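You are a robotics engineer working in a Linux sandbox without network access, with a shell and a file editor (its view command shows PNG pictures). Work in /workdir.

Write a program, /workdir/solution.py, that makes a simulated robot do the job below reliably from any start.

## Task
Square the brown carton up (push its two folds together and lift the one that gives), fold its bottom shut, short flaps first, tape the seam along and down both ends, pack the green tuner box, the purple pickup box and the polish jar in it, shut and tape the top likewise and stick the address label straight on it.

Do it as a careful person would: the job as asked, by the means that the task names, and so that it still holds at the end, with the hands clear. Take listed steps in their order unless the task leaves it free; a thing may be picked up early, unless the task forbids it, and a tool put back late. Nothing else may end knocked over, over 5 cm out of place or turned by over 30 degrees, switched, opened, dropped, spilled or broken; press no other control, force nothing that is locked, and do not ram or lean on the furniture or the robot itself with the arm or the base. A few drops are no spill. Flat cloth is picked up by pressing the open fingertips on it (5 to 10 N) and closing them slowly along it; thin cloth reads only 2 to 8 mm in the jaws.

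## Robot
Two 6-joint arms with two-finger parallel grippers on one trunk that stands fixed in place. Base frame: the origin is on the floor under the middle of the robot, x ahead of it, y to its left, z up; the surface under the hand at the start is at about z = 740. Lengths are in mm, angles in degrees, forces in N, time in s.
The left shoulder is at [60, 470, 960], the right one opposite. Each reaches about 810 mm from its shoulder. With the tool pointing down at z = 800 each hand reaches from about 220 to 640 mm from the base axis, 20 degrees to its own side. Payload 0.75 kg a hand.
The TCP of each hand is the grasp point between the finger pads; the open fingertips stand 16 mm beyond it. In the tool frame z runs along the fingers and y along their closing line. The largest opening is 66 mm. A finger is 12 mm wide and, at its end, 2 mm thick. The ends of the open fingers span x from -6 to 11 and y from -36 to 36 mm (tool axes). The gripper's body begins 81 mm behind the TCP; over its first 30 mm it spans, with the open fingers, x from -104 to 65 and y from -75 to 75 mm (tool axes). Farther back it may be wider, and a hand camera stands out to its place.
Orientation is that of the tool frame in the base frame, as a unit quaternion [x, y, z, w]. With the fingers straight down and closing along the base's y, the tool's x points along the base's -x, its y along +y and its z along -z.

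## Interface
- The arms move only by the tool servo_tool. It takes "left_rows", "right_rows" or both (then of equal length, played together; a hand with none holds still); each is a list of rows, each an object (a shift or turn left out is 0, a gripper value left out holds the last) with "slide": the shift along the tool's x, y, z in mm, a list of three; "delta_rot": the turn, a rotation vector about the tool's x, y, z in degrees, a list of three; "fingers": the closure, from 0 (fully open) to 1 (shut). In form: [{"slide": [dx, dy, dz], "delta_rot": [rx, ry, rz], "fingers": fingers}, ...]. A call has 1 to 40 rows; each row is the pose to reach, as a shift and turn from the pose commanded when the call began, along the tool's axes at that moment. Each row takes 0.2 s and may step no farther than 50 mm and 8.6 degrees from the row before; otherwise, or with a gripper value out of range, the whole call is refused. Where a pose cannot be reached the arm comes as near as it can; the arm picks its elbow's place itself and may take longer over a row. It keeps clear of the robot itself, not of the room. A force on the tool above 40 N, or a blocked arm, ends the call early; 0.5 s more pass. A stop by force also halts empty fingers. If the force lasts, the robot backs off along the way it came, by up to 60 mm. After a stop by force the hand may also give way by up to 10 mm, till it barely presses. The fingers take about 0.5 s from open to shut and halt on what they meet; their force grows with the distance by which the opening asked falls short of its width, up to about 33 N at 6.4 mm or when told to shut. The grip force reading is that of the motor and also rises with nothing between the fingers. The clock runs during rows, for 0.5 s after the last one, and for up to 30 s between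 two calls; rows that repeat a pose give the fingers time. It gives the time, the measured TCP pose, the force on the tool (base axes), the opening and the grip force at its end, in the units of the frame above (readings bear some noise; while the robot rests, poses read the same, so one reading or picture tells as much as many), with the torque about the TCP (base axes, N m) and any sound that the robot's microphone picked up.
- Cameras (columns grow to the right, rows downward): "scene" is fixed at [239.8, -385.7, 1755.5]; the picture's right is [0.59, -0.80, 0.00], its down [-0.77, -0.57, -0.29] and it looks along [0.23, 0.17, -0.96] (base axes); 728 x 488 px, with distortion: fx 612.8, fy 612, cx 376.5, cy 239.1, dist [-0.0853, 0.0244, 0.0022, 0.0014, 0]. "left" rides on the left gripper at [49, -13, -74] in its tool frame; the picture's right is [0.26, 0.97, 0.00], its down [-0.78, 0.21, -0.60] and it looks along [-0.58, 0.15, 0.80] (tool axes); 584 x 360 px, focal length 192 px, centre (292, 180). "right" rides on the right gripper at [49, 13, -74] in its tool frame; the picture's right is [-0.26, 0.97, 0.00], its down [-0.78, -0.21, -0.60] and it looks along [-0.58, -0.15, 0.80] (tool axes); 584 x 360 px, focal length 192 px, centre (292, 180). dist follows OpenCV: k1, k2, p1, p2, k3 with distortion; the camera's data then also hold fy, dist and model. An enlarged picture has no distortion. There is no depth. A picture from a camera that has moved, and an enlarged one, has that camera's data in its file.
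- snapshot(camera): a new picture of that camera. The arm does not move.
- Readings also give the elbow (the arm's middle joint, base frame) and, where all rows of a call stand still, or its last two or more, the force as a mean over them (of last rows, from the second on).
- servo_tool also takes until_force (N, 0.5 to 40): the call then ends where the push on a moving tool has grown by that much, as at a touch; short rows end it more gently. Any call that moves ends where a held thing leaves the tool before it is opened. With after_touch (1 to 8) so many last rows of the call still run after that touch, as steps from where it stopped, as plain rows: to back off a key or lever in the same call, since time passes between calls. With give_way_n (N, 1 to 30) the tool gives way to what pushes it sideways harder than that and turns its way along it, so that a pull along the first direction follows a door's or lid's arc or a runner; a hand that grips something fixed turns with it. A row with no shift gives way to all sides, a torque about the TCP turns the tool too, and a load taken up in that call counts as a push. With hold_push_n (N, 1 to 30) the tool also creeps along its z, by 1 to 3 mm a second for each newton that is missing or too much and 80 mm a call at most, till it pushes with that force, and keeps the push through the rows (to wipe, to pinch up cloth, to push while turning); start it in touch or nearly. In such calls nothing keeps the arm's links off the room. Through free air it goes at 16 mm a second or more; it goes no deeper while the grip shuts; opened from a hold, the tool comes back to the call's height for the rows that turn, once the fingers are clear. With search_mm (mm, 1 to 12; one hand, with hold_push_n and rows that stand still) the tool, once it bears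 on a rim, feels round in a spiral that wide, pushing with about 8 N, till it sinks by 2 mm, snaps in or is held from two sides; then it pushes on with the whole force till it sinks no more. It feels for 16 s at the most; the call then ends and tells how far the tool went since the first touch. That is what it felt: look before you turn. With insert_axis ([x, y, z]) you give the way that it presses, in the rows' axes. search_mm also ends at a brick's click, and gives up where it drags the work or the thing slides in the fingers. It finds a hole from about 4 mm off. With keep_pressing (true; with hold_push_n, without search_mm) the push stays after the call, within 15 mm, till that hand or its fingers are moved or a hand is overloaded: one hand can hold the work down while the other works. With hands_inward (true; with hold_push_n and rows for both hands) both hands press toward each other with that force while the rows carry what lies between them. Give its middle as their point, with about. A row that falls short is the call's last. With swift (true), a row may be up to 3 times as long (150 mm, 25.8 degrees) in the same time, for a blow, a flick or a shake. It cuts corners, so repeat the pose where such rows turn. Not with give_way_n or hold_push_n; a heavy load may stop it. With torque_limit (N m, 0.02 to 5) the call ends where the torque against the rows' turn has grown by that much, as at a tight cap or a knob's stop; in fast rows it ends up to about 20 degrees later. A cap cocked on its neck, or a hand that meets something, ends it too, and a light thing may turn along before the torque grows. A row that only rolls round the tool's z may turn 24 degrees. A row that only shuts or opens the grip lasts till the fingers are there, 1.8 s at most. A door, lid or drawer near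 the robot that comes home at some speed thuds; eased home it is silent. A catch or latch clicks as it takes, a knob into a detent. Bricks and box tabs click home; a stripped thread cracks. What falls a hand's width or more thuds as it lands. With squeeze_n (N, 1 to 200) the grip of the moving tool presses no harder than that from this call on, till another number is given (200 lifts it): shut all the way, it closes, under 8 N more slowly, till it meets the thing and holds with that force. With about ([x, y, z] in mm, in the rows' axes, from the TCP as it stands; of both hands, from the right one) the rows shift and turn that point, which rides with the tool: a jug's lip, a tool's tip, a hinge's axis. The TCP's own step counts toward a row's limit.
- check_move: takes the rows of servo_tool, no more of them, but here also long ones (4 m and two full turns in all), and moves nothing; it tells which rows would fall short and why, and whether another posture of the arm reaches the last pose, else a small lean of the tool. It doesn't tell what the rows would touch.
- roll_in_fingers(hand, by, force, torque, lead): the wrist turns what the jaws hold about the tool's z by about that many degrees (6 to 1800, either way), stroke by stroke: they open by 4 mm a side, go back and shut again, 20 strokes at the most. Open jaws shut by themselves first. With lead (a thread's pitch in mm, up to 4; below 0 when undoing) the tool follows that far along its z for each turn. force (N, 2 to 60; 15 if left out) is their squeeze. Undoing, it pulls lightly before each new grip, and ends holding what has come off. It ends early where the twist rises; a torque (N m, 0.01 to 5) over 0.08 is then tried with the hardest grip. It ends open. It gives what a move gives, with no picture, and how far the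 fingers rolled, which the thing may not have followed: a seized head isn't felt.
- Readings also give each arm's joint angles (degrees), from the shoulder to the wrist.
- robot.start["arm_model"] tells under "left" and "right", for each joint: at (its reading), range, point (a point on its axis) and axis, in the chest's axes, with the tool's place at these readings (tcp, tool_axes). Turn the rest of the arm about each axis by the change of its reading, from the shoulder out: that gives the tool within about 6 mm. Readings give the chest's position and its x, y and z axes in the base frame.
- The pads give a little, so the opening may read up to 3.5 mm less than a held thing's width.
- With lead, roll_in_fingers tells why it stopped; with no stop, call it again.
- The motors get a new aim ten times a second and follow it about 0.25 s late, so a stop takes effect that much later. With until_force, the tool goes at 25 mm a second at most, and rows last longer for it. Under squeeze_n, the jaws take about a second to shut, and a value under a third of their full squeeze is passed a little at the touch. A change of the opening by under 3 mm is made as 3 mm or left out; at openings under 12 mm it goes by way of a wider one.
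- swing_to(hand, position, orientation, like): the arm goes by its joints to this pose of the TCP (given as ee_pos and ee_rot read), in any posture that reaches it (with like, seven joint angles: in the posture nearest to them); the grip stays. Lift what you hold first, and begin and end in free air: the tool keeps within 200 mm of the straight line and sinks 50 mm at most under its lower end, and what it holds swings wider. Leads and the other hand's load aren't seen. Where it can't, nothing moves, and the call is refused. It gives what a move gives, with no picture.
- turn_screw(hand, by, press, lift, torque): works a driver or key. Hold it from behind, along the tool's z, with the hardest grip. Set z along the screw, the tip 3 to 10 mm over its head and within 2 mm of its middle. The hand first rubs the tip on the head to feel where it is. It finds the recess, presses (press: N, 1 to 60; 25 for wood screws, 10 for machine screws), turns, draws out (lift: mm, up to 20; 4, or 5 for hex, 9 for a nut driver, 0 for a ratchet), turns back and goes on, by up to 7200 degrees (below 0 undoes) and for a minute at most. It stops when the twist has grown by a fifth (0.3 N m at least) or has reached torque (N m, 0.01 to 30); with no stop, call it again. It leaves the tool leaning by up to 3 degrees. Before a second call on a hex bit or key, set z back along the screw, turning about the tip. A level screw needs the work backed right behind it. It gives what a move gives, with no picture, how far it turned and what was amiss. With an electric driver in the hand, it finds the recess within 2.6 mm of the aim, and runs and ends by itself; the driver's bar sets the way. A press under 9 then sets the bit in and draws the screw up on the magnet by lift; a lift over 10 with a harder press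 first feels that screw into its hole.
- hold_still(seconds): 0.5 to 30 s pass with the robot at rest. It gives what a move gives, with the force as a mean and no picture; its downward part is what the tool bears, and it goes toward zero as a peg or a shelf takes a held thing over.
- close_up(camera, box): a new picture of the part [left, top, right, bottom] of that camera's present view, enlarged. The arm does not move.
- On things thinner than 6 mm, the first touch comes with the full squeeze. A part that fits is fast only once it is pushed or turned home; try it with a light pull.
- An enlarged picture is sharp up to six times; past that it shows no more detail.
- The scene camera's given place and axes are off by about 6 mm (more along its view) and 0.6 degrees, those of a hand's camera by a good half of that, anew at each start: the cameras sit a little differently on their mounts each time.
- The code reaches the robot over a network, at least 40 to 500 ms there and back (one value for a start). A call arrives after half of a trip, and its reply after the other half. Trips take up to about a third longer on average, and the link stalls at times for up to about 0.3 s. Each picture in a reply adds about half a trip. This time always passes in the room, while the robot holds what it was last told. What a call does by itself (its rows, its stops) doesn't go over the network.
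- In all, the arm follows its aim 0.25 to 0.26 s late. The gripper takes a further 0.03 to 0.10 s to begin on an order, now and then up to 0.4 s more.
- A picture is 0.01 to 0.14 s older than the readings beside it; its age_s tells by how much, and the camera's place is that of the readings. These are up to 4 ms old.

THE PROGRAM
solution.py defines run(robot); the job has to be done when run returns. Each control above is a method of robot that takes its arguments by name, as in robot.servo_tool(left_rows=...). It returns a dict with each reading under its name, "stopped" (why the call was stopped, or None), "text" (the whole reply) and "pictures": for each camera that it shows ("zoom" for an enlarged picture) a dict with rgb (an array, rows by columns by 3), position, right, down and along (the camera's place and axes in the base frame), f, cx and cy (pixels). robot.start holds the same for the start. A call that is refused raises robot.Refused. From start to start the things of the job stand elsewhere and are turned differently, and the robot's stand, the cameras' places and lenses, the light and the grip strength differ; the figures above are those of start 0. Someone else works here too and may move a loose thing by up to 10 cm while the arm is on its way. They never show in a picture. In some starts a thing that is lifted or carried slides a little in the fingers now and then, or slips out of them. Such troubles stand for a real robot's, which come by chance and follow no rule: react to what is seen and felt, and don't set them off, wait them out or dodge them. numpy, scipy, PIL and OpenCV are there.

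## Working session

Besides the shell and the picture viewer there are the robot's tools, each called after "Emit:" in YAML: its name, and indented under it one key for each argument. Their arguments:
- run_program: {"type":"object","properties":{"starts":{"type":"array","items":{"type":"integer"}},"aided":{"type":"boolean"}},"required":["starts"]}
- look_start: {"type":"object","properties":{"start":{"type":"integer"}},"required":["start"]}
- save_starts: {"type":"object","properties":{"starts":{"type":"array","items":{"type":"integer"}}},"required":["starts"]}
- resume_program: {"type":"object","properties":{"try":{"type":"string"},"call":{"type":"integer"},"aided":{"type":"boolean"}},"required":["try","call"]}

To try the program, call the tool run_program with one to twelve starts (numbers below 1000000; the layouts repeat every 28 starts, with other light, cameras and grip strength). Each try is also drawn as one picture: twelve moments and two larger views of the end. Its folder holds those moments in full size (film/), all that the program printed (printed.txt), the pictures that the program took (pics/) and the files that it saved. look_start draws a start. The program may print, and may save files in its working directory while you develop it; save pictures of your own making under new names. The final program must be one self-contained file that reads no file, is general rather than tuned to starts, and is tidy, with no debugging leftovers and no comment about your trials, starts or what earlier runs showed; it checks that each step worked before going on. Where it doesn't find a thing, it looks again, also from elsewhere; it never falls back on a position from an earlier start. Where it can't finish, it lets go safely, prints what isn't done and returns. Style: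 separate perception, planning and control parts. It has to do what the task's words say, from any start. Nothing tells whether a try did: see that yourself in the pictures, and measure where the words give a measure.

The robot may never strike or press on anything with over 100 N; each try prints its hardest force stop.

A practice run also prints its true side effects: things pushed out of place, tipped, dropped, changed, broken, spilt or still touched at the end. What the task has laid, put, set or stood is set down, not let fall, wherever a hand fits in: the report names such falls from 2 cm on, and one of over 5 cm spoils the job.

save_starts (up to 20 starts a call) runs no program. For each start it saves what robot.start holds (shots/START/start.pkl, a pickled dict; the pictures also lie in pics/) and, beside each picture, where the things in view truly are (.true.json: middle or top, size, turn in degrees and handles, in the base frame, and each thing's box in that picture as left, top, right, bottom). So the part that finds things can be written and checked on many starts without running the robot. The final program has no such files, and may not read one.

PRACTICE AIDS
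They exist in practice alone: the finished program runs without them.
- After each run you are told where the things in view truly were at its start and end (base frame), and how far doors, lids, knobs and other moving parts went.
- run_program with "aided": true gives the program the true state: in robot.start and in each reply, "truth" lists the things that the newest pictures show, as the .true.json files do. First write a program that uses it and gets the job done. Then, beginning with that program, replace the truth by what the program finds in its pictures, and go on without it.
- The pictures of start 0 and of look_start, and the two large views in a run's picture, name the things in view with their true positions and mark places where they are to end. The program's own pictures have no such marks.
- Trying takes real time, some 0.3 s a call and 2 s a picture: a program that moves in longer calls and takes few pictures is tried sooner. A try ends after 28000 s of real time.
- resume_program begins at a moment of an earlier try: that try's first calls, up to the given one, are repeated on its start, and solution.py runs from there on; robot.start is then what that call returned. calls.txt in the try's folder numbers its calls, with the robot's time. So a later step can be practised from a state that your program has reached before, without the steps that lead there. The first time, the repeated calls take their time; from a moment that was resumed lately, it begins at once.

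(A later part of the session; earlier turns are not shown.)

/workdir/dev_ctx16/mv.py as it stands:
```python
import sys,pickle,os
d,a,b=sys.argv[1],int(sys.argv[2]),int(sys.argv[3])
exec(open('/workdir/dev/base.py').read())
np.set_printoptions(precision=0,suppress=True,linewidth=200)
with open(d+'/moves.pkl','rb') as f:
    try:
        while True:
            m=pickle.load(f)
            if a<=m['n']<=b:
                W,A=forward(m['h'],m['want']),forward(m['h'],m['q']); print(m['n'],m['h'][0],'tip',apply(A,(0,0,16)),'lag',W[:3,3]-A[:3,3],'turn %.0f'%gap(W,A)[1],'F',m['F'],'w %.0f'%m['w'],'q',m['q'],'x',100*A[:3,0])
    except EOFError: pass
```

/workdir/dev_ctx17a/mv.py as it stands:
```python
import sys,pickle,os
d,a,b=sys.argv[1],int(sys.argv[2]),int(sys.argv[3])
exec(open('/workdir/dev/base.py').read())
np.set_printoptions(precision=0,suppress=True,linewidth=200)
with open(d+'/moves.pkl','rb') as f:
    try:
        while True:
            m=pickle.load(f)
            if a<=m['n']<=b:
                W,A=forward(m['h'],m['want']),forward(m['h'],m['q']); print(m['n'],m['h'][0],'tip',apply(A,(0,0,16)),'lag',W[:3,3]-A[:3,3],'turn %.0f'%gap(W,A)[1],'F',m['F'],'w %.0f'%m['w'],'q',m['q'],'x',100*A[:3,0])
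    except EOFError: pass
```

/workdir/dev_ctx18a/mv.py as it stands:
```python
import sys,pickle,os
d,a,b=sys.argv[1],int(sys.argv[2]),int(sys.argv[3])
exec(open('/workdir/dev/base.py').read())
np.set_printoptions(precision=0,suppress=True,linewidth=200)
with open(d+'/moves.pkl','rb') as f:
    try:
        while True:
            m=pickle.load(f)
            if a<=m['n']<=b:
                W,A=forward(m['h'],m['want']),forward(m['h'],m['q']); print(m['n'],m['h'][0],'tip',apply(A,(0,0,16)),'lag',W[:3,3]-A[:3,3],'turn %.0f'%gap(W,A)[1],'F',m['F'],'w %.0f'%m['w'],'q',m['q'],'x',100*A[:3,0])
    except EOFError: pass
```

```bash
cd /workdir; cat dev/job.py | sed -n 520,890p
```

```text
            raise Trouble('the back flap has slipped away')
        rig.move('left', shifted(rig.goal('left'), 60 * Z))
        self.busy.remove('left')

    def flatten(self, hand, H, grasp, rows, force):
        """Takes a hand on a long flap through rows of the flap's angle, the hand's turn and the opening, and presses."""
        self.rig.play({hand: [high_pinch(H, grasp, *row) for row in rows]}, {hand: [1 - row[2] / 66 * (row[2] > CARD) for row in rows]},
                      push={hand: [np.interp(row[0], (0, 56, 66, 91), (0, 3, 9, 13)) * -Z for row in rows]}, loose=True)
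        self.press_down(hand, self.rig.goal(hand), force, force + 3)

    def fold_front(self, grasp):
        """The left hand folds the front flap, and ends with a fingertip on either long flap."""
        self.take_flap('left', 'front', lambda: (grasp[:3], front_flap_path(self.carton, grasp)), FROM_THE_END)
        self.flatten('left', self.carton.hinge('front'), grasp, [(a, a, CARD) for a in range(0, 56, 6)] + FLATTENING + STRADDLING, 19)

    def close_flaps(self):
        """Folds the short flaps and then the long ones; the left hand stays on the seam."""
        rig, blocks = self.rig, self.blocks('carton')
        if self.carton.z == Carton.TOP_UP:
            self.watch('left')
            self.spread('right', 'front', self.take_front())
            self.leave_flap('right')
        spot = plan_work(self.carton.z, blocks, self.carton.values[:2])
        there = standing(spot, self.carton.z)
        back, pin = best(BACK_GRASPS, lambda g: back_flap_cost(there, g, blocks), 'fold the back flap', 12), plan_pin(there, blocks)
        hold, way = best(FRONT_GRASPS, lambda g: front_flap_cost(there, g, blocks), 'fold the front flap', 12), plan_high_pinch(there, pin, blocks)
        grasp = self.take_right(spot, arm_blocks('left', posture('left', back_flap_path(there, back)[0]))[2:])
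        self.pull_square(there, back, grasp)
        self.spread('left', 'back', back)
        self.fold_right(grasp)
        self.take_flap('right', 'back', lambda: (best(BACK_HOLDS, lambda g: holding_cost(self.carton, g, blocks), 'hold the carton', 12), ()), FROM_NEAR)
        self.fold_left(back)
        self.leave_flap('right', FROM_NEAR)
        self.pin_right(pin)
        self.fold_back(back, pin, way)
        self.carton.values[[4, 6, 7]] = 90
        self.fold_front(hold)
        self.carton.values[4:] = 90
        rig.move('right', shifted(rig.goal('right'), 70 * Z), push=0 * Z, mm=20)
        self.busy.remove('right')

    def take_gun(self, U):
        """Takes the tape gun up and brings it to the carton's right end."""
        rig, gun, home = self.rig, self.things['tape gun'], None
        for _ in range(TRIES + 2):
            before = gun.frame
            T = plan_gun(before, GUN_GRASP)
            self.travel('right', shifted(T, 110 * Z), 0.2, [T])
            if not locate([self.sight.view('right')], gun, gun.values[:2], 30):
                self.look_for('right', gun, gun.values[:2], 160)
            if gap(before, gun.frame)[0] > 20 or gap(before, gun.frame)[1] > 10:
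                continue
            T, home = gun.frame @ inv(before) @ T, gun.values.copy() if home is None else home
            rig.move('right', shifted(T, 50 * Z), mm=15)
            rig.move('right', T, mm=10)
            rig.grip('right', 1)
            arm, self.on_gun = rig.arm['right'], GUN_GRASP
            arm.load, arm.point = [(3, apply(inv(GUN_GRASP), (-15, -8, 0)), 3 * Z)], apply(inv(GUN_GRASP), ROLLER)
            self.held['right'], self.taken['right'] = apply(inv(GUN_GRASP), GUN), T
            rig.move('right', shifted(T, 110 * Z), mm=10)
            if not self.holds('right', GUN_WIDTH):
                self.put('right', T)
            elif self.carry('right', gun, GUN_WIDTH, gun_pose(U, *GUN_SHOWN[0]), gun_path(U, TAPE_START + TAPE_OVER + TAPE_MIDDLE + TAPE_ALONG)):
                gun.values, gun.z = home, TABLE
                return
        raise Trouble('the tape gun could not be taken up')

    def return_gun(self):
        T = plan_gun(self.things['tape gun'].frame, self.on_gun)
        self.travel('right', shifted(T, 100 * Z), then=[T], without=['tape gun'])
        self.put('right', T, 0.2)

    def see_gun(self, U):
        """Shows the gun to the cameras beside the carton's right end, to learn how it lies in the fingers."""
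        rig = self.rig
        for row in GUN_SHOWN:
            rig.move('right', gun_pose(U, *row, self.on_gun), mm=15)
            views = [self.sight.view(camera) for camera in ('left', 'scene')]
            for view in views:
                view.hide(self.carton.solids, 3)
            grasp, agreement = fit_gun(views, rig.at('right'), self.on_gun)
            if agreement > 0.35:
                self.on_gun = grasp
                return
        raise Trouble('the tape gun is not to be seen in the hand')

    def heard(self, sound):
        return bool(re.search(r'heard:.*\b' + sound, self.rig.reply['text']))

    def roll(self, U, rows, step=6.0):
        """Takes the roller through some rows."""
        arm, tool = self.rig.arm['right'], pose(-ROLLER) @ self.on_gun
        path, pushes = [arm.goal @ inv(tool)], [arm.push]
        for x, z, lean, along, up in rows:
            T, push = gun_pose(U, x, z, lean, pose(ROLLER)), U[:3, :3] @ vec(along, 0, up)
            n = max(len(line(path[-1], T, step, 4)), int(np.linalg.norm(push - pushes[-1]) / 3) + 1)
            path += [blend(path[-1], T, (i + 1) / n) for i in range(n)]
            pushes += list(np.linspace(pushes[-1], push, n + 1)[1:])
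        self.rig.play({'right': [T @ tool for T in path[1:]]}, push={'right': pushes[1:]}, loose=True)

    def roller(self, U):
        return apply(inv(U) @ self.rig.at('right') @ inv(self.on_gun), ROLLER)

    def feel_wall(self, U, row, slack):
        """Presses the roller on an end wall; gives the seam's frame, set right by where that wall is met."""
        self.roll(U, [row], 4)
        for most in (8, 4):
            off = self.roller(U)[0] - row[0]
            if abs(off) < slack:
                break
            U = shifted(U, np.clip(off, -most, most) * U[:3, 0])
            self.roll(U, [row], 4)
        return U

    def start_tape(self, U):
        """Presses the tape's end on the right end wall, and rolls up that wall."""
        rig = self.rig
        rig.move('right', *gun_path(U, TAPE_START, self.on_gun), mm=15, push=0 * Z)
        rig.trim('right')
        for _ in range(3):
            self.roll(U, [(*TAPE_UP[0][:3], 0, 0)], 4)
            U = self.feel_wall(U, TAPE_UP[0], 3.5)
            self.roll(U, TAPE_UP[1:], 4)
            if self.heard('rip'):
                return U
            self.roll(U, TAPE_AGAIN)
            U = shifted(U, 4 * U[:3, 0])
        raise Trouble('the tape would not catch')

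    def climb_on(self, U):
        """Takes the roller over the right end's edge, against the tape's pull, and on to the seam's middle."""
        for lift in (0, 7, 14):
            self.roll(shifted(U, lift * Z), TAPE_OVER[:-1])
            self.roll(U, TAPE_OVER[-1:])
            x, _, z = self.roller(U)
            if x > TAPE_OVER[-1][0] - 2 and z > 3:
                return self.roll(U, TAPE_MIDDLE)
        raise Trouble('the tape gun does not get onto the seam')

    def climb_off(self, U):
        """Rolls on till the roller has sunk over the left end's edge; gives the seam's frame, set right by that edge."""
        self.roll(U, TAPE_ALONG[1:], 7)
        x, *rest = TAPE_ALONG[-1]
        top = self.roller(U)[2]
        while self.roller(U)[2] > top - 4.5 and x < 150:
            top, x = max(top, self.roller(U)[2]), x + 4
            self.roll(U, [(x, *rest)])
        U = shifted(U, (self.roller(U)[0] - TAPE_DOWN[0][0]) * U[:3, 0])
        for _ in range(4):
            self.roll(U, TAPE_DOWN[:1], 4)
            if self.roller(U)[2] < TAPE_DOWN[0][1] + 3:
                break
            U = shifted(U, 4 * U[:3, 0])
        return U

    def end_tape(self, U):
        """Rolls down the left end wall and cuts the tape."""
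        for attempt in range(3):
            if attempt:
                U = shifted(U, -4 * U[:3, 0])
                self.roll(U, TAPE_DOWN[1:2], 4)
            U = self.feel_wall(U, TAPE_DOWN[1], 5)
            self.roll(U, TAPE_DOWN[2:], 4)
            if self.heard('rip'):
                break
        for row in TAPE_CUT:
            self.roll(U, [row])
            if self.heard('snap'):
                break
        self.rig.move('right', shifted(self.rig.goal('right'), 25 * U[:3, 0] + 10 * Z), push=0 * Z, mm=8)
        self.rig.move('right', *gun_path(U, TAPE_OFF, self.on_gun), mm=20)
        self.rig.arm['right'].bias[:] = 0

    def hold_seam(self):
        """The left hand presses on both long flaps at the seam's left end."""
        blocks = self.blocks('carton')
        grasp = best(FRONT_GRASPS, lambda g: front_flap_cost(self.carton, g, blocks), 'hold the seam', 12)
        T = high_pinch(self.carton.hinge('front'), grasp, *STRADDLING[-1])
        self.travel('left', shifted(T, 40 * Z), 1 - STRADDLING[-1][2] / 66, [T])
        self.busy.append('left')
        self.rig.move('left', shifted(T, 10 * Z), mm=15)
        self.press_down('left', T, 19, 22)

    def steady(self, point, way):
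        """The left hand goes from the seam to press on the back flap beside the gun's way."""
        rig = self.rig
        over, near, on = (reaching(self.carton.seam, np.add(point, d), way) for d in ((20, -10, 25), (0, 0, 6), (0, 0, -2)))
        rig.move('left', shifted(rig.goal('left'), 10 * Z), push=0 * Z, mm=3)
        rig.move('left', shifted(rig.goal('left'), 10 * Z + 25 * self.carton.seam[:3, 0]), mm=15)
        rig.move('left', over, near, fingers=1)
        rig.move('left', on, mm=2, push=-16 * Z)

    def lay_tape(self):
        """Draws a strip from the right end wall to the left one. The left hand stays on the seam till the tape holds it."""
        rig, U = self.rig, self.carton.seam
        steadying = plan_steadying(self.carton, self.blocks('carton'))
        if 'left' not in self.busy:
            self.hold_seam()
        self.take_gun(U)
        self.see_gun(U)
        self.climb_on(self.start_tape(U))
        self.steady(*steadying)
        self.roll(U, TAPE_ALONG[:1])
        self.follow_carton(apply(rig.at('right') @ inv(self.on_gun), ROLL), apply(rig.at('right') @ inv(self.on_gun), STRIP))
        self.end_tape(self.climb_off(self.carton.seam))
        self.busy.remove('left')
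        rig.move('left', shifted(rig.goal('left'), 50 * Z), push=0 * Z)
        self.return_gun()

    def tape(self):
        """Tapes the seam, till the cameras see the tape all along it and down both ends."""
        self.watch('right')
        self.see_carton()
        for _ in range(3):
            self.lay_tape()
            for hand in HANDS:
                self.face(hand, heading(-SIDE[hand] * self.carton.seam[:3, 0]), 32)
            self.see_carton(1.0)
            if tape_is_whole(self.views, self.carton):
                return
            self.slide_back()
        self.flaws.append('the tape was not seen all along a seam and down both of its ends')

    def turn_over(self):
        """Takes the carton between both hands, rolls it over and sets it down on its bottom."""
        rig = self.rig
        for _ in range(TRIES):
            spot, rows, grasps = plan_turning(self.carton, self.blocks('carton'))
            for hand in HANDS:
                path = carrying_path(rows, hand, *grasps[hand])
                self.travel(hand, path[0], 0, path[1:])
            if self.see_carton(1.0):
                break
        start = self.carton.frame @ pose(R=rot(X, 180)) @ BALANCE
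        rows = [(blend(start, rows[0][0], min(1, i / 20)) @ inv(rows[0][0]) @ M, a, b) for i, (M, a, b) in enumerate(rows)]
        paths = {h: carrying_path(rows, h, *grasps[h])[1:-1] for h in HANDS}
        inward = {h: np.array([-SIDE[h] * M[:3, 0] for M, _, _ in rows]) for h in HANDS}
        rig.both(*(shifted(paths[h][0], -16 * inward[h][0]) for h in HANDS), mm=15)
        rig.both(*(paths[h][0] for h in HANDS), mm=4)
        rig.play({h: paths[h][:1] * 4 for h in HANDS}, push={h: SQUEEZE * inward[h][0] for h in HANDS})
        for a, b in ((1, 21), (21, 29), (29, 61), (61, 73)):
            rig.play({h: paths[h][a:b] for h in HANDS}, push={h: SQUEEZE * inward[h][a:b] for h in HANDS}, loose=True)
        for height in (22, 14, 7, 1, -4):
            rig.both(*(shifted(paths[h][-1], height * Z) for h in HANDS), mm=4, loose=True)
            if sum(rig.arm[h].lag[2] for h in HANDS) < -12:
                break
        ends = {h: shifted(rig.goal(h), -rig.arm[h].lag[2] * Z) for h in HANDS}
        rig.both(*(shifted(ends[h], -12 * inward[h][-1]) for h in HANDS), mm=3, push=dict.fromkeys(HANDS, 0 * Z), loose=True)
        rig.both(*(shifted(ends[h], -20 * inward[h][-1] + 45 * Z) for h in HANDS), mm=15)
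        self.things['carton'] = standing(spot, Carton.TOP_UP)
        self.watch(*HANDS)
        self.see_carton()

    def set_in(self, thing, grasp, turn):
        """Lowers a held thing into the carton; tells whether it is in there."""
        rig = self.rig
        for _ in range(TRIES):
            path = packing_path(packed_frame(self.carton, thing.name, turn) @ grasp)
            if not self.carry('right', thing, ITEMS[thing.name][1], path[0], path):
                return self.carton.blocks[0].distance(thing.frame[:3, 3] + 20 * Z) < 0
            if self.see_carton():
                path = packing_path(packed_frame(self.carton, thing.name, turn) @ grasp)
                rig.trim('right')
                through = rig.lower('right', *path[:-1], shifted(path[-1], 16 * Z)) or not self.holds('right', ITEMS[thing.name][1])
                if through:
                    self.put('right', path[-1])
                rig.move('right', path[0], mm=20)
                if through:
                    return True
        raise Trouble('the %s does not go into the carton' % thing.name)

    def pack(self):
        """Takes the things from the platform and sets them in the carton."""
        inside = []
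        self.move_to_work()
        for name in PACKING:
            thing = self.things[name]
            self.watch('left')
            for _ in range(TRIES):
                grasp, _, turn = self.pick('right', thing, packings('right', self.carton, name, wall_blocks(self.carton) + inside))
                if self.set_in(thing, grasp, turn):
                    break
            else:
                raise Trouble('the %s keeps slipping' % name)
            thing.values = None
            inside.append(standing_block(packed_frame(self.carton, name, turn), ITEMS[name]))

    def see_label(self, F):
        return fit_label([self.sight.view(camera) for camera in HANDS + ('scene',)], F)

    def take_label(self):
        """Pinches the label where it stands out from the feeder, peels it off and brings it over the carton; gives how to lay it."""
        rig, feeder = self.rig, self.things['label feeder']
        for attempt in range(TRIES):
            if not locate([self.look_at('left', apply(feeder.frame, ON_FEEDER[:3, 3]), 240)], feeder, feeder.values[:2], 30):
                self.look_for('left', feeder, feeder.values[:2], 160)
            pinch, slope, *laying = plan_label(feeder, self.carton, self.blocks('label feeder', 'carton'))
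            path = peeling_path(feeder.frame @ ON_FEEDER, pinch, slope)
            self.travel('left', path[0], 0.55, path)
            off, agreement = self.see_label(feeder.frame @ ON_FEEDER)
            if attempt == 0 and (agreement < 0.4 or np.hypot(*off[:2]) > 8):
                continue
            rig.move('left', path[1], mm=15)
            rig.trim('left')
            rig.move('left', path[2], mm=6)
            rig.grip('left', 1)
            rig.move('left', *path[3:5], mm=3, loose=True)
            rig.move('left', path[5], mm=10, loose=True)
            self.held['left'] = lattice((-55, 65), (0,), (16, 75))
            path = laying_path(label_place(self.carton, laying[1]), pinch, laying[0])
            self.travel('left', path[0], then=path)
            if self.see_label(feeder.frame @ ON_FEEDER)[1] < 0.5:
                return pinch, *laying
            self.held['left'], rig.arm['left'].bias[:] = None, 0
        raise Trouble('the label could not be peeled off')

    def dab(self, F, way, points):
        """The right hand's fingertips press on a label at points that are each given by x and the jaws' opening."""
        steps = [(x, opening, z, force) for x, opening in points for z, force in ((9, 0), (9, 0), (4, 0), (0, 3), (-1, 8), (-1, 8), (-1, 8), (9, 0))]
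        self.rig.play({'right': [reaching(F, (x, 0, z), way) for x, _, z, _ in steps]}, {'right': [1 - s[1] / 66 for s in steps]},
                      push={'right': [-s[3] * Z for s in steps]}, loose=True)

    def label(self):
        """Lays the label on the carton's top, square to its edges, and presses it on."""
        rig = self.rig
        self.slide_back()
        self.watch('right')
        pinch, slope, shift = self.take_label()
        self.follow_carton()
        F = label_place(self.carton, shift)
        path = laying_path(F, pinch, slope)
        way = plan_dabbing(F, path[4])
        self.travel('right', reaching(F, (50, 0, 110), way), 0)
        rig.move('left', *path[:2], mm=12)
        rig.trim('left')
        rig.move('left', path[1])
        off, agreement = self.see_label(rig.at('left') @ inv(label_pose(pose(), pinch, 0)))
        if agreement > 0.6:
            path = laying_path(F @ inv(pose((*off[:2], 0), rz(off[5]))), pinch, slope)
        rig.move('left', *path[1:5], mm=2.5, loose=True)
        rig.move('right', reaching(F, (14, 0, 20), way), mm=15)
        self.dab(F, way, [(14, 58), (14, 30), (14, 0)])
        rig.move('right', reaching(F, (8, 0, 4), way), reaching(F, (8, 0, -1), way), mm=3, push=-8 * Z)
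        rig.move('left', shifted(path[4], 5 * Z), fingers=0.82, loose=True)
        rig.move('left', path[5], mm=3, loose=True)
        rig.move('left', path[6], mm=15, loose=True)
        self.held['left'], rig.arm['left'].bias[:] = None, 0
        rig.move('right', reaching(F, (8, 0, 9), way), push=0 * Z)
        self.dab(F, way, [(0, 0), (0, 30), (0, 58), (-14, 58), (-14, 30), (-14, 0)])
        rig.move('right', reaching(F, (12, 0, 90), way), fingers=0, loose=True)
        self.watch(*HANDS)
        off, agreement = self.see_label(F)
        if agreement < 0.4 or abs(off[5]) > 10:
            raise Trouble('the label is not seen to lie straight on the carton')

    def let_go(self):
        """Puts what is held back where it was taken, opens the hands and lifts them clear."""
        for hand, T in self.taken.items():
            if T is None:
                self.rig.grip(hand, 0.3, push={hand: 0 * Z}, loose=True)
            self.rig.move(hand, shifted(self.rig.goal(hand), 70 * Z), mm=12, push=0 * Z, loose=True)
        for hand, T in self.taken.items():
            if T is not None:
                self.travel(hand, shifted(T, 90 * Z), then=[T])
                self.put(hand, T)
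```

```bash
cd /workdir; cat dev/sum.py; python3 dev/sum.py 093; head -c 5000 runs/093_start28/log.txt
```

```text
#!/usr/bin/env python3
"""sum.py RUN: one short report a start"""
import sys,glob,re
for d in sorted(glob.glob('/workdir/runs/%03d_*'%int(sys.argv[1]))):
    L=open(d+'/log.txt').read(); o=[]
    o+=['T:'+''.join(x[0] for x in re.findall(r'TAPE (\w+)',L))]
    lab=re.findall(r'label #\d+ (\S+) (\S+) at \S+ \S+ .* (\S+) (\S+)\n',L); c=re.search(r'label done.*y(\S+) t',L)
    if c: o+=['label %s (seen %s %s)'%(round((float(lab[-1][2])-float(c[1])+45)%90-45),lab[-1][0].split(',')[-1],lab[-1][1])]
    o+=['folds %d'%L.count('[lift_fold]'),'bend w '+','.join(re.findall(r'\[bend_back\].* w (\d+)',L))]
    o+=['min see %s'%min(re.findall(r'see #\d+ (?:[\d.]+ )*([\d.]+) \d+,',L),default='-')]
    o+=[k+'x%d'%L.count(k) for k in('LOST','BLOCKED','thud','nearest','locate #') if k in L]
    o+=['stops: '+'; '.join(x[:4]+x[x.find('('):][:42] for x in re.findall(r'   !(.*)',L))] if '   !' in L else []
    o+=re.findall(r'FAILED.*',L)
    print(d.split('_')[-1],'|',' | '.join(o)[:420])
start11 | T:TT | label -1 (seen -1 1.00) | folds 1 | bend w 3,3 | min see 0.68
start13 | T:TT | label 0 (seen 0 1.00) | folds 1 | bend w 3,3 | min see 0.76
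start14 | T: | folds 0 | bend w  | min see 0.82 | FAILED square_up #184 Trouble('the carton would not open') square_up:1935 < run:2600
start15 | T:T | folds 1 | bend w 3,3 | min see 0.74 | stops: 480 (right hand): the held thing left the tool; 494 (right hand): the held thing left the tool; 508 (right hand): the held thing left the tool; 512 (right hand): the force on the tool passed | FAILED tape #519 Trouble('the tape gun could not be taken up') take_gun:2211 < g:2640 < lay_tape:2344 < tape:2360 < run:2600
start28 | T: | folds 7 | bend w  | min see 0.90 | stops: 60 s(left hand): the held thing left the tool; | FAILED square_up #478 Trouble('the carton would not open') square_up:1935 < run:2600
start3 | T: | folds 1 | bend w 5 | min see 0.61 | stops: 231 (right hand): the force on the tool passed; 234 (right hand): the force on the tool passed | FAILED tape #234 Trouble('dev: force stops') g:2535 < drive:301 < _d:2610 < travel:1666 < face:1806
start44 | T:TT | label -2 (seen -1 1.00) | folds 1 | bend w 4,3 | min see 0.77
start5 | T: | folds 2 | bend w 6 | min see 0.11 | locate #x1 | stops: 268 (right hand): the force on the tool passed | FAILED tape #283 Trouble('the carton is not to be seen') see_carton:1829 < see:2630 < tape:2358 < run:2600
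start7 | T: | folds 0 | bend w  | min see - | locate #x1 | stops: 69 s(left hand): the force on the tool passed  | FAILED clear_table #86 Trouble('the polish jar could not be taken up') pick:1760 < store:1780 < clear_table:1798 < run:2600
start8 | T:TT | label -2 (seen -2 1.00) | folds 1 | bend w 3,3 | min see 0.73 | thudx1 | locate #x1 | stops: 270 (right hand): the held thing left the tool; 275 (right hand): the force on the tool passed
  err tape  2,4,1 label -3,2,0 leafl ? green -2,2,1 purpl -3,2,0 polis -3,3,0 carton -2,1,1,0 | [-0.2  0.2  0.1 -0.6  0.4  2.1] [ 2.   0.2 -0.1 -4.2 -0.9  4.2]
     ~ survey done #30 t=70 cpu 3: wall 2
plan reach the purple p (0,0,26 0) 0.0
[put] #43 t=107 | L 10,-81,901 lag 0,-1,2 F 0,0,-7 w 66 q 95,45,47,0,88,95
plan reach the polish j (0,0,26 0) 0.0
[put] #54 t=131 | L 9,2,901 lag 1,-2,2 F 1,0,-8 w 66 q 96,26,81,0,74,96
plan reach the green tu (0,0,26 0.075) 0.1
   !60 stopped in row 6 (left hand): the held thing left the tool; the commanded pose is now the measured one
plan reach the green tu (0,0,26 0.075) 0.1
[put] #75 t=170 | L 6,84,902 lag 0,-2,2 F 0,0,-8 w 66
     ~ clear_table done #76 t=170 cpu 3: C 441,-182,742 y-95.0 t0; wall 2
plan find room for the  435,-220,740 1.1
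plan slide the carton 0,-85,26 0.0
   see #81 0.93 440,-180,-4,2,1,0,1,1 err -1,2,1,0
   see #95 0.99 435,-216,1,2,1,1,1,1 err -1,2,1,0
plan square the carton ((-75 0) 0) 0.5
   see #100 0.90 435,-216,1,2,2,3,2,1 err -1,2,1,0
[lift_fold] #142 t=255 | L 408,-74,761 lag 0,-1,1 F 8,-12,-9 w 0 | R 415,-449,837 lag -2,1,-5 F 0,0,-8 w 66
     ~  C 437,-215,742 y-90.0 t0; wall 2
   see #148 0.99 437,-214,0,2,1,2,2,2 err 0,1,0,0
plan find room for the  437,-214,740 0.7
plan square the carton ((-75 0) 0) 0.5
   see #153 0.90 436,-214,0,2,3,2,3,2 err -1,1,0,0
[lift_fold] #196 t=322 | L 411,-71,759 lag 0,-1,0 F 8,-13,-9 w 0 | R 414,-446,837 lag -2,1,-6 F -1,1,-8 w 66
     ~  C 437,-215,742 y-90.0 t0; wall 2
   see #202 0.99 437,-214,0,2,2,2,3,2 err 0,1,0,0
plan find room for the  437,-214,740 0.7
plan square the carton ((-75 0) 0) 0.5
   see #207 0.92 436,-213,0,2,3,2,3,2 err -1,2,0,0
[lift_fold] #251 t=392 | L 411,-70,758 lag 0,-1,1 F 9,-10,-10 w 0 | R 413,-445,838 lag -1,1,-7 F 0,1,-7 w 66
     ~  C 437,-215,742 y-90.0 t0; wall 2
   see #257 0.98 437,-213,0,2,2,2,3,2 err 0,2,0,0
plan find room for the  437,-213,740 0.7
plan square the carton ((-75 0) 0) 0.5
   see #262 0.94 436,-213,0,2,2,3,3,1 err -1,2,0,0
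[lift_fold] #306 t=461 | L 410,-70,758 lag 1,-1,1 F 9,-12,-9 w 0 | R 412,-444,839 lag 0,0,-7 F 0,1,-7 w 66
     ~  C 437,-215,742 y-90.0 t0; wall 2
   see #312 0.99 437,-213,0,2,2,2,3,1 err 0,2,0,0
plan find room for the  437,-213,740 0.7
plan square the carton ((-75 0) 0) 0.5
   see #317 0.94 436,-213,0,2,3,2,3,1 err -1,2,0,0
[lift_fold] #361 t=530 | L 411,-69,760 lag 0,-2,2 F 8,-11,-9 w 0 | R 412,-444,839 lag 0,0,-8 F 0,1,-8 w 66
     ~  C 437,-215,742 y-90.0 t0; wall 2
   see #367 0.98 437,-214,0,2,2,2,3,1 err 0,1,0,0
plan find room for the  437,-214,740 0.7
plan square the carton ((-75 0) 0) 0.5
   see #372 0.92 436,-213,0,2,3,2,3,1 err -1,2,0,0
[lift_fold] #416 t=599 | L 408,-68,759 lag 3,-3,3 F 11,-12,-9 w 0 | R 411,-444,841 lag 1,-1,-9 F 1,0,-8 w 66
     ~  C 437,-215,742 y-90.0 t0; wall 2
   see #422 0.98 437,-214,0,2,2,2,3,2 err 0,1,0,0
plan find room for the  437,-214,740 0.7
plan square the carton ((-75 0) 0) 0.5
   see #427 0.92 436,-213,0,2,2,2,3,1 err -1,2,0,0
[lift_fold] #472 t=669 | L 410,-70,757 lag 1,-1,2 F 8,-11,-9 w 0 | R 409,-443,841 lag 3,-1,-10 F 0,1,-7 w 66
     ~  C 437,-215,742 y-90.0 t0; wall 2
   see #478 0.99 437,-213,0,2,2,2,3,2 err 0,2,0,0
FAILED square_up #478 Trouble('the carton would not open') square_up:1935 < run:2600
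     ~ end wall 2
[end] #479 t=677 | L 402,-22,1040 lag -1,-1,1 F 4,-6,-4 w 0 | R 397,-569,1054 lag 4,-4,-12 F 1,-1,-5 w 66
```

```bash
cd /workdir; python3 dev/mv.py runs/093_start28 100 143; grep -n "def notch_pose" -A32 dev/plan.py; grep -n "def squarings" -A30 dev/plan.py
```

```text
101 l tip [408. -86. 758.] lag [ 0.  1. -5.] turn 1 F [-5.  7.  7.] w 0 q [53. 53. 74. 48. 19. 28.] x [-96. -27.  -0.]
101 r tip [ 418. -501.  774.] lag [-4.  0. -6.] turn 1 F [ 2. -2.  4.] w 66 q [-19.  27. 114.  31.  52. -42.] x [-100.   -1.   -1.]
102 l tip [407. -85. 755.] lag [ 1.  1. -5.] turn 1 F [-6.  9.  6.] w 0 q [53. 53. 74. 48. 19. 27.] x [-96. -27.  -0.]
103 l tip [407. -85. 751.] lag [ 1.  1. -4.] turn 1 F [-7.  9.  6.] w 0 q [53. 54. 73. 49. 19. 27.] x [-96. -27.   0.]
104 l tip [407. -85. 747.] lag [ 1.  0. -3.] turn 0 F [-8. 11.  6.] w 0 q [53. 54. 73. 50. 18. 26.] x [-96. -27.   0.]
105 l tip [407. -85. 744.] lag [ 1.  0. -3.] turn 0 F [-7. 10.  7.] w 0 q [53. 54. 73. 50. 18. 25.] x [-96. -27.   0.]
106 l tip [407. -85. 742.] lag [ 1.  1. -4.] turn 1 F [-7. 10.  8.] w 0 q [53. 55. 73. 51. 18. 25.] x [-96. -27.   0.]
107 l tip [408. -87. 741.] lag [-0.  2. -6.] turn 1 F [-7.  9.  9.] w 0 q [53. 55. 73. 51. 18. 25.] x [-96. -27.   0.]
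108 l tip [409. -87. 741.] lag [-0.  3. -9.] turn 1 F [-6.  9.  9.] w 0 q [53. 55. 73. 52. 18. 24.] x [-96. -27.  -0.]
109 r tip [ 416. -500.  771.] lag [-3. -0. -5.] turn 0 F [-2. -0.  4.] w 66 q [-19.  27. 114.  31.  52. -42.] x [-100.   -1.   -1.]
110 r tip [ 416. -500.  768.] lag [-3. -0. -4.] turn 0 F [-1. -0.  5.] w 66 q [-19.  27. 114.  31.  51. -42.] x [-100.   -1.   -1.]
111 r tip [ 416. -500.  767.] lag [-3. -0. -5.] turn 0 F [-1.  0.  4.] w 66 q [-19.  28. 114.  31.  51. -42.] x [-100.   -1.   -1.]
112 r tip [ 417. -500.  765.] lag [-3. -0. -5.] turn 0 F [-4.  0.  4.] w 66 q [-19.  28. 114.  31.  51. -42.] x [-100.   -1.   -1.]
113 r tip [ 417. -500.  763.] lag [-3. -0. -5.] turn 0 F [-1.  0.  5.] w 66 q [-19.  28. 114.  31.  50. -42.] x [-100.   -1.   -1.]
114 r tip [ 416. -500.  761.] lag [-3. -0. -5.] turn 0 F [-1. -1.  5.] w 66 q [-19.  28. 114.  31.  50. -42.] x [-100.   -1.   -0.]
115 r tip [ 416. -500.  759.] lag [-2. -0. -5.] turn 0 F [-4.  1.  4.] w 66 q [-19.  29. 114.  31.  50. -43.] x [-100.   -1.   -0.]
116 r tip [ 416. -500.  757.] lag [-2. -0. -5.] turn 0 F [-3.  0.  4.] w 66 q [-19.  29. 114.  31.  50. -43.] x [-100.   -1.   -0.]
117 r tip [ 416. -500.  755.] lag [-2. -0. -5.] turn 0 F [-2.  0.  4.] w 66 q [-19.  29. 114.  32.  50. -43.] x [-100.   -1.   -0.]
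118 r tip [ 416. -500.  754.] lag [-2. -1. -6.] turn 0 F [-8.  2.  8.] w 65 q [-19.  29. 114.  32.  49. -43.] x [-100.   -1.   -0.]
119 r tip [ 416. -500.  754.] lag [-2. -0. -8.] turn 0 F [-10.   1.  13.] w 65 q [-19.  29. 114.  32.  49. -43.] x [-100.   -1.   -0.]
120 r tip [ 416. -501.  765.] lag [-3.  0. -4.] turn 0 F [ 6. -2. -8.] w 66 q [-19.  28. 114.  31.  51. -42.] x [-100.   -2.   -0.]
121 r tip [ 418. -486.  767.] lag [-4.  1. -5.] turn 0 F [10. -4. -7.] w 66 q [-17.  27. 115.  32.  50. -41.] x [-100.   -1.   -1.]
122 r tip [ 417. -482.  766.] lag [-4.  1. -5.] turn 1 F [10. -5. -6.] w 66 q [-16.  27. 116.  32.  49. -40.] x [-100.   -1.   -1.]
123 r tip [ 418. -479.  767.] lag [-5.  1. -5.] turn 1 F [10. -5. -6.] w 66 q [-16.  27. 116.  32.  49. -40.] x [-100.   -1.   -1.]
124 r tip [ 418. -477.  767.] lag [-4.  1. -5.] turn 1 F [ 8. -4. -5.] w 66 q [-15.  27. 116.  33.  49. -40.] x [-100.   -1.   -1.]
125 r tip [ 418. -474.  766.] lag [-4.  1. -5.] turn 1 F [ 9. -4. -6.] w 66 q [-15.  27. 116.  33.  49. -40.] x [-100.   -1.   -1.]
126 r tip [ 418. -471.  767.] lag [-4.  2. -5.] turn 1 F [10. -3. -6.] w 66 q [-15.  26. 116.  33.  49. -40.] x [-100.   -1.   -1.]
127 r tip [ 418. -468.  767.] lag [-4.  1. -5.] turn 1 F [10. -4. -6.] w 66 q [-14.  26. 117.  33.  48. -40.] x [-100.   -1.   -1.]
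128 r tip [ 418. -465.  767.] lag [-4.  1. -6.] turn 1 F [10. -4. -6.] w 66 q [-14.  26. 117.  33.  48. -39.] x [-100.   -1.   -1.]
129 r tip [ 418. -462.  767.] lag [-4.  1. -5.] turn 1 F [10. -3. -5.] w 66 q [-13.  26. 117.  34.  48. -39.] x [-100.   -1.   -1.]
130 r tip [ 418. -459.  767.] lag [-5.  1. -5.] turn 1 F [10. -3. -5.] w 66 q [-13.  26. 117.  34.  48. -39.] x [-100.   -1.   -1.]
131 r tip [ 417. -455.  767.] lag [-4.  1. -5.] turn 1 F [10. -4. -6.] w 66 q [-12.  26. 118.  34.  47. -39.] x [-100.   -1.   -1.]
132 r tip [ 417. -453.  767.] lag [-4.  1. -5.] turn 1 F [10. -3. -6.] w 66 q [-12.  26. 118.  34.  47. -39.] x [-100.   -1.   -1.]
133 r tip [ 418. -450.  767.] lag [-4.  2. -6.] turn 1 F [ 9. -3. -6.] w 66 q [-11.  26. 118.  35.  47. -38.] x [-100.   -1.   -1.]
134 r tip [ 417. -447.  767.] lag [-4.  2. -5.] turn 1 F [10. -3. -6.] w 66 q [-11.  26. 118.  35.  47. -38.] x [-100.   -1.   -1.]
135 r tip [ 417. -443.  767.] lag [-4.  1. -5.] turn 1 F [10. -4. -6.] w 66 q [-10.  26. 118.  35.  46. -38.] x [-100.   -1.   -1.]
136 r tip [ 417. -441.  767.] lag [-4.  1. -5.] turn 1 F [ 9. -4. -6.] w 66 q [-10.  26. 118.  35.  46. -38.] x [-100.   -1.   -1.]
137 r tip [ 417. -438.  767.] lag [-4.  1. -5.] turn 1 F [11. -3. -5.] w 66 q [ -9.  25. 119.  35.  46. -37.] x [-100.   -1.   -2.]
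138 r tip [ 417. -435.  767.] lag [-4.  1. -6.] turn 1 F [10. -3. -5.] w 66 q [ -9.  25. 119.  36.  46. -37.] x [-100.   -1.   -1.]
139 r tip [ 417. -431.  767.] lag [-4.  1. -6.] turn 1 F [ 7. -1. -7.] w 66 q [ -8.  25. 119.  36.  45. -37.] x [-100.   -1.   -1.]
140 r tip [ 416. -429.  767.] lag [-4.  1. -6.] turn 1 F [ 6. -2. -6.] w 66 q [ -8.  25. 119.  36.  45. -36.] x [-100.   -1.   -1.]
141 r tip [ 416. -449.  836.] lag [-2.  1. -5.] turn 0 F [-0.  0. -6.] w 66 q [-11.  16. 116.  29.  57. -30.] x [-100.   -2.   -1.]
142 l tip [408. -74. 761.] lag [ 0. -1.  1.] turn 0 F [  8. -12.  -9.] w 0 q [53. 51. 77. 49. 19. 26.] x [-96. -27.  -0.]
41:def notch_pose(F, corner, preload=0.0, rise=0.0):
42-    """The right hand, open, with its lower fingertip in the lying carton's right fold."""
43-    R = aim(leaning(Y, 25), Y)
44-    tip = vec(-25, preload - LENGTH / 2, 2 + rise) + WIDTH * (rot(X, -corner) @ -Y)
45-    return F @ pose(tip - R @ vec(0, -33, 16), R)
46-
47-
48-def lying(F, corner):
49-    return Carton((*F[:2, 3], heading(F[:, 0]), corner, 0, 0, 0, 0))
50-
51-
52-def edge_points(solids):
53-    return np.vstack([np.linspace(s[i], s[j], 9) for s in solids for i, j in ((0, 3), (0, 4), (0, 2), (0, 1), (7, 6), (7, 5), (7, 3))])
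54-
55-
56-def room_for(carton, blocks):
57-    points = edge_points(carton.solids)
58-    return min(b.distance(points).min() for b in blocks)
59-
60-
61-OVERBENT = 134.0
62-
63-
64-STOPS = [(azimuth, flip) for azimuth in (-105, -90, -75, -60) for flip in (180, 0)]
65-
66-
67-def stop_cost(F, way, blocks):
68-    T = stop_pose(F, *way)
69-    wall = Block(F @ pose((0, 100, 100)), (274, 42, 160))
70-    return pick_cost('left', T, blocks) + shortfall(wall.distance(apply(T, BODY)).min(), 10, 2) + abs(way[0] + 90) / 100
71-
72-
73-def overbend_cost(F, slide, blocks):
79:def squarings(F, blocks):
80-    """Ways to square the carton, with their costs: how the left hand stands, and how far both hands then slide it to the right."""
81-    stops = {way: stop_cost(F, way, blocks) for way in STOPS}
82-    slides = {slide: overbend_cost(F, slide, blocks) for slide in (0, 25, 50, 75, 100)}
83-    return {(way, slide): a + b + strain('left', [stop_pose(F @ pose((0, -slide - 8, 0)), *way)])
84-            for way, a in stops.items() for slide, b in slides.items() if a + b < 20}
85-
86-
87-def plan_flat(here, blocks):
88-    """The place to which the flat carton is best slid, so that the hands have room to square it and stand it up."""
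89-    room = min(room_for(lying(here, 2), blocks), 20)
90-
91-    def cost(F):
92-        on_the_way = min(room_for(lying(blend(here, F, t), 2), blocks) for t in (0.33, 0.67))
93-        total = (shortfall(on_the_way, room, room - 10) + shortfall(room_for(lying(F, 2), blocks), 30, 10)
94-                 + pick_cost('right', notch_pose(F, 2, -25), blocks) + shortfall(F[0, 3], 470, 400) + abs(heading(F[:, 0])) / 60)
95-        return total + 0.4 * (F is not here) + (min(squarings(F, blocks).values(), default=20) if total < 8 else 20)
96-
97-    return best([here] + [place(x, y, turn) for x in range(335, 480, 20) for y in range(-280, -110, 20) for turn in (-10, 0, 10, 20)],
98-                cost, 'find room for the carton', 12)
99-
100-
101-def tipped(F, W, angle):
102-    """The frame in the middle of the carton, turned as the lying one's base, while it is tipped up from F and taken to W."""
103-    share = min(1.0, angle / 60)
104-    share *= share * (3 - 2 * share)
105-    a, late = np.radians(angle), np.radians(max(angle, 60))
106-    ahead = share * (88.5 * np.sin(late) - 136.5 * np.cos(late) - 88.5)
107-    height = 136.5 * np.sin(a) + 88.5 * np.cos(a) + 2 * np.sin(2 * a) + min(2, angle / 3)
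108-    return blend(F, W, share) @ pose((ahead, 0, height), ry(angle))
109-
```

```bash
cd /workdir; cat dev/dbg.py; cat dev/mv.py dev/pic.py; ls runs/093_start28 runs/093_start28/film
```

```text
import pickle, time, sys, builtins, base64, traceback
np.set_printoptions(precision=1, suppress=True, linewidth=200)
_log=open('log.txt','w')
def print(*a,**k):
    builtins.print(*a,**k,file=_log); _log.flush()
def I(v): return ','.join('%d'%round(x) for x in v)
BY_START={}; RESUME=None; STAGES=[]; TRUTH={}; JOB=None; VERBOSE=False
_notes=open('notes.txt','w')
_states=open('states.pkl','wb')
STOPS_SEEN=[]
class Proxy:
    def __init__(s,robot): s._r=robot; s.start=robot.start; s.n=0; s.Refused=getattr(robot,'Refused',KeyError)
    def __getattr__(s,k):
        f=getattr(s._r,k)
        def g(*a,**kw):
            r=f(*a,**kw); s.n+=1
            t=r.get('truth',[]); t=t if isinstance(t,list) else t.get('things',[])
            for x in t: TRUTH[x['name'].replace('brown carton ','').replace(' flap','')]=dict(x,n=s.n)
            if r.get('stopped'):
                print('   !%d %s'%(s.n,r['stopped'][:230]))
                if 'force' in r['stopped']:
                    STOPS_SEEN.append(s.n)
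                    if len([n for n in STOPS_SEEN if n>s.n-12])==2: raise Trouble('dev: force stops')
            for l in r['text'].split('\n'):
                if l.startswith('heard'): (l.replace('rip','').replace('snap','').strip(', ')!='heard:') and print('   ',s.n,l[:60])
                elif k in('servo_tool','swing_to') and l.strip() and not re.match(r'(left|right)(_| joints allow)|t:|chest|stop',l): print('   note',s.n,l[:200])
            return r
        return g
def truth(tag='',fresh=True,cam='scene'):
    n0=JOB.rig.robot.n-(0 if fresh else 6)
    if fresh: JOB.rig.robot.snapshot(camera=cam)
    T={k:t for k,t in TRUTH.items() if t['n']>n0}; g=lambda n: '%d'%T[n]['now'] if n in T else '-'; o=[]
    if 'brown carton' in T: t=T['brown carton']; o.append('C %s y%s t%s'%(I(t['centre']),t.get('yaw'),t.get('tilt')))
    o.append('wall '+(g('right wall') if 'right wall' in T else g('left wall')))
    for e in ('bottom','top'):
        v=[g('%s %s'%(k,e)) for k in ('left','right','front','back')]
        if any(x not in '-0' for x in v): o.append(e[0].upper()+'lrfb '+','.join(v))
    print('     ~',tag,'; '.join(o))
def show(tag='',*hands):
    rig=JOB.rig; r=rig.reply; s='[%s] #%d t=%.0f'%(tag,rig.robot.n,r['t'])
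    for h in hands or HANDS:
        A=rig.arm[h]
        s+=' | %s %s lag %s F %s w %.0f'%(h[0].upper(),I(apply(A.at,(0,0,16))),I(A.lag),I(A.force),A.width)+(' q '+I(A.q) if margin(A.q)<15 or A.q[2]<45 else '')
    print(s)
def zoom(P,half,cam='scene'):
    v=JOB.sight.view(cam); u=v.project(np.asarray(P,float)); T=v.pose(); h=max(30,half*v.f[0]/max(30,(P-T[:3,3])@T[:3,2])); H,W=v.rgb.shape[:2]; h=min(h,H/2); w=h*W/H
    x,y=np.clip(u[0],w,W-w),np.clip(u[1],h,H-h); JOB.rig.robot.close_up(camera=cam,box=[int(x-w),int(y-h),int(x+w),int(y+h)])
TRUE={'tape gun':'red tape gun','flat carton':'brown carton'}
def err(t):
    x=TRUTH.get(TRUE.get(t.name,t.name))
    if x is None or t.values is None: return '?'
    p=np.array(x['centre'][:2],float); y=x['yaw']+(90 if t.name in('flat carton','label feeder') else 0)
    if t.name=='tape gun': p=p+(rz(y)@vec(36,8,0))[:2]
    return I([*(t.values[:2]-p),0 if 'jar' in t.name else wrapped(t.values[2]-y,180)])
_locate=locate
def locate(views,thing,middle,reach):
    ok=_locate(views,thing,middle,reach)
    if not ok or VERBOSE: print('   locate #%d'%JOB.rig.robot.n,thing.name,ok,err(thing))
    return ok
def dump(name):
    j=JOB; d={k:v for k,v in j.__dict__.items() if k not in('rig','sight','things','views')}
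    import io
    st=dict(name=name,n=j.rig.robot.n,arms={h:a.__dict__ for h,a in j.rig.arm.items()},optics=j.sight.optics.__dict__,things={k:(t.values,t.z) for k,t in j.things.items()},job=freeze(d),truth=TRUTH)
    pickle.dump(st,_states); _states.flush()
def freeze(x):
    if isinstance(x,dict): return {k:freeze(v) for k,v in x.items()}
    if isinstance(x,list): return [freeze(v) for v in x]
    if type(x).__name__ in('Block','Carton'): return ('obj',type(x).__name__,x.__dict__)
    return x
def thaw(x):
    if isinstance(x,dict): return {k:thaw(v) for k,v in x.items()}
    if isinstance(x,list): return [thaw(v) for v in x]
    if isinstance(x,tuple) and len(x)==3 and isinstance(x[0],str) and x[0]=='obj':
        o=object.__new__(globals()[x[1]]); o.__dict__.update(x[2]); return o
    return x
def restore(robot,st):
    global JOB
    JOB=j=Job(Proxy(robot))
    if st:
        for h in HANDS: j.rig.arm[h].__dict__.update(st['arms'][h])
        j.sight.optics.__dict__.update(st['optics']); j.__dict__.update(thaw(st['job'])); TRUTH.update(st['truth']); j.rig.robot.n=st['n']
        for k,(v,z) in st['things'].items(): j.things[k].values,j.things[k].z=v,z
    return j
def run(robot):
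    j=restore(robot,pickle.loads(base64.b64decode(RESUME)) if RESUME else None)
    for name in BY_START.get(tuple(robot.start['left_ee_pos']),STAGES):
        t=time.process_time()
        try: (globals()[name](j) if name.startswith('x_') else getattr(j,name)())
        except Exception as e:
            print('FAILED',name,'#%d'%j.rig.robot.n,repr(e),' < '.join('%s:%d'%(f.name,f.lineno) for f in traceback.extract_tb(e.__traceback__)[::-1][:5])); truth('end'); show('end')
            builtins.print('FAILED',name,repr(e))
            if type(robot).__name__=='Mock': raise
            return
        if name=='survey': print('  err',' '.join('%s %s'%(k[:5],err(t)) for k,t in j.things.items() if 'carton' not in k),'carton',true_carton(),'|',j.rig.arm['left'].offset,j.rig.arm['right'].offset)
        truth('%s done #%d t=%.0f cpu %.0f:'%(name,j.rig.robot.n+1,j.rig.reply['t'],time.process_time()-t)); dump(name)
_moves=open('moves.pkl','wb'); _drive=Rig.drive
def _d(self,joints,*a,**k):
    r=_drive(self,joints,*a,**k)
    for h in joints:
        A=self.arm[h]
        if not r['stopped']: pickle.dump(dict(h=h,want=A.want,drag=A.drag,q=A.q,read=A.read,cmd=A.order(A.want,A.drag,A.push),push=A.push,F=A.force,w=A.width,n=self.robot.n,step=joints[h][-1]-joints[h][-2] if len(joints[h])>1 else 0*A.want),_moves); _moves.flush()
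    return r
Rig.drive=_d

def true_carton():
    t=TRUTH.get('brown carton'); c=JOB.carton
    if t is None or t['n']<JOB.rig.robot.n-4: return '?'
    p=np.array(t['centre'],float); yaw=t['yaw']+90
    w=TRUTH.get('right wall') or TRUTH.get('left wall'); a=w['now']
    if c.z!=Carton.LYING: p=p+rz(yaw)@vec(88.5*np.sin(np.radians(a)),-85*np.cos(np.radians(a)),0)*(1 if c.z==Carton.BOTTOM_UP else -1)
    return I([*(c.values[:2]-p[:2]),wrapped(c.values[2]-yaw,180),c.values[3]-a])
_fit_carton=fit_carton; LAST=[]
def fit_carton(*a,**k):
    r=_fit_carton(*a,**k); LAST.append('%.2f'%r[1]); return r
_see=Job.see_carton
def see(self,*a,**k):
    LAST.clear()
    try: return _see(self,*a,**k)
    finally: print('   see #%d'%self.rig.robot.n,*LAST,I(self.carton.values),'err',true_carton())
Job.see_carton=see

def keep(name,views,*extra):
    with open('keep_%s.pkl'%name,'ab') as f: pickle.dump(([{k:(v.__dict__ if k=='optics' else v) for k,v in w.__dict__.items() if k not in('scores','tones')} for w in views],extra),f)
AIDED=lambda: bool(TRUTH)
def wrap(name,after,cls=Job):
    f=getattr(cls,name)
    def g(self,*a,**k):
        r=f(self,*a,**k); after(self,r,*a); return r
    setattr(cls,name,g)
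def fmt(x):
    if isinstance(x,(tuple,list)): return '('+' '.join(fmt(v) for v in x)+')'
    if isinstance(x,dict): return fmt(list(x.values()))
    if isinstance(x,np.ndarray): return I(x[:3,3]) if x.shape==(4,4) else I(x.ravel()[:8])
    return '%.3g'%x if isinstance(x,(float,int)) else str(x)
_best=best
def best(options,cost,what,limit=4.0):
    r=_best(options,cost,what,limit)
    if what not in('look','watch the carton','reach the platform') and sys._getframe(2).f_code.co_name!='cost': print('plan',what[:18],fmt(r)[:70],'%.1f'%cost(r))
    return r
_nearest=nearest
def nearest(hand,T,q):
    r=_nearest(hand,T,q); d=gap(forward(hand,r),T)
    if d[0]>3 or d[1]>2: print('   nearest',hand,I(d),I(r))
    return r
for _n,_h in dict(lift_fold=(),bend_corners=('right',),pull_square=(),fold_right=('right',),pin_right=('right',),fold_left=('left',),fold_back=(),fold_front=('left',),steady=('left',),take_gun=('right',)).items():
    wrap(_n,lambda j,r,*a,n=_n,h=_h:(show(n,*h),AIDED() and truth()))
wrap('ease_off',lambda j,r,h:print('   ease',I(j.rig.arm[h].lag),'%.0f'%-j.rig.arm[h].push[2]))
wrap('bend_back',lambda j,r,*a:show('bend_back','left'))
wrap('take_over',lambda j,r,*a:show('take_over','right'))
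wrap('put',lambda j,r,h,*a:show('put',h))
wrap('press_down',lambda j,r,h,*a:print('   press',h[0],I(j.rig.arm[h].lag),'%.0f'%-j.rig.arm[h].push[2]))
wrap('follow_carton',lambda j,r,*a:(print('   follow #%d'%j.rig.robot.n,*LAST[-1:],I(j.carton.values),'err',true_carton())))
def show_gun(j,r,U,*a):
    rig=j.rig; A=rig.arm['right']; g=inv(U)@A.at@inv(j.on_gun)
    print('  gun #%d U%s %s phi %.0f lag %s w %.0f'%(rig.robot.n,I([(U-j.carton.seam)[:3,3]@U[:3,0]]),I(apply(g,ROLLER)),np.degrees(np.arctan2(-g[0,0],-g[2,0])),I(A.lag@U[:3,:3]),A.width),*re.findall('rip|snap',''.join(re.findall('heard:.*',rig.reply['text']))))
wrap('roll',show_gun)
_fit_gun=fit_gun
def fit_gun(views,hand,grasp):
    r=_fit_gun(views,hand,grasp); D=r[0]@inv(grasp); D=inv(r[0])@grasp; print('   gunfit',I(D[:3,3]),I(rotvec(D[:3,:3])),'%.2f'%r[1]); return r
_whole=tape_is_whole
def tape_is_whole(views,c):
    U=c.seam; r=_whole(views,c); J=lambda v:I(np.nan_to_num(100*v,nan=-99))
    print('  TAPE',r,*['%s %s'%(n,J(tape_shown(views,apply(U,lattice((k*123.5,),(0,),np.arange(-4,-70,-8))),U[:3,1],k*U[:3,0]))) for n,k in(('R',-1),('L',1))],'T min',J(tape_shown(views,apply(U,lattice(np.linspace(-114,114,13),(0,),(5.75,))),U[:3,1],Z).min(keepdims=True)))
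    keep('tape',views,c.values,c.z)
    if type(JOB.rig.robot._r).__name__!='Mock': zoom(apply(U,(125,0,-20)),90,'left'); zoom(apply(U,(-125,0,-20)),90,'right')
    return r

wrap('see_label',lambda j,r,F:print('   label #%d'%j.rig.robot.n,I(r[0]),'%.2f'%r[1],'at',I(F[:3,3]),'%.0f'%heading(F[:,0]),*[TRUTH.get('address label',{}).get(k) for k in('centre','yaw','tilt')]))
wrap('label',lambda j,r:type(j.rig.robot._r).__name__!='Mock' and zoom(j.carton.seam[:3,3],130))
wrap('carry',lambda j,r,*a:r or print('  LOST',a[1].name,I(j.lost)))
wrap('lower',lambda g,r,*a:r or show('BLOCKED',a[0]),Rig)
import sys,pickle,os
d,a,b=sys.argv[1],int(sys.argv[2]),int(sys.argv[3])
exec(open('/workdir/dev/base.py').read())
np.set_printoptions(precision=0,suppress=True,linewidth=200)
with open(d+'/moves.pkl','rb') as f:
    try:
        while True:
            m=pickle.load(f)
            if a<=m['n']<=b:
                W,A=forward(m['h'],m['want']),forward(m['h'],m['q']); print(m['n'],m['h'][0],'tip',apply(A,(0,0,16)),'lag',W[:3,3]-A[:3,3],'turn %.0f'%gap(W,A)[1],'F',m['F'],'w %.0f'%m['w'],'q',m['q'],'x',100*A[:3,0])
    except EOFError: pass
import glob,re,os
def pic(d,n):
    """the picture file of call n"""
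    calls=[l.split() for l in open(d+'/calls.txt').read().split('\n') if l[:1].isdigit()]
    shots=[int(c[0]) for c in calls if c[-1] in('snapshot','close_up')]
    fs=[f for f in sorted(glob.glob(d+'/pics/*.png')) if not os.path.basename(f).startswith('000')]
    return fs[shots.index(n)] if len(fs)==len(shots) else (len(fs),len(shots))
runs/093_start28:
calls.txt
film
film.png
log.txt
moves.pkl
notes.txt
pics
printed.txt
solution.py
states.pkl

runs/093_start28/film:
00_0s.png
01_62s.png
02_101s.png
03_164s.png
04_216s.png
05_297s.png
06_369s.png
07_469s.png
08_530s.png
09_599s.png
10_660s.png
11_678s.png
```

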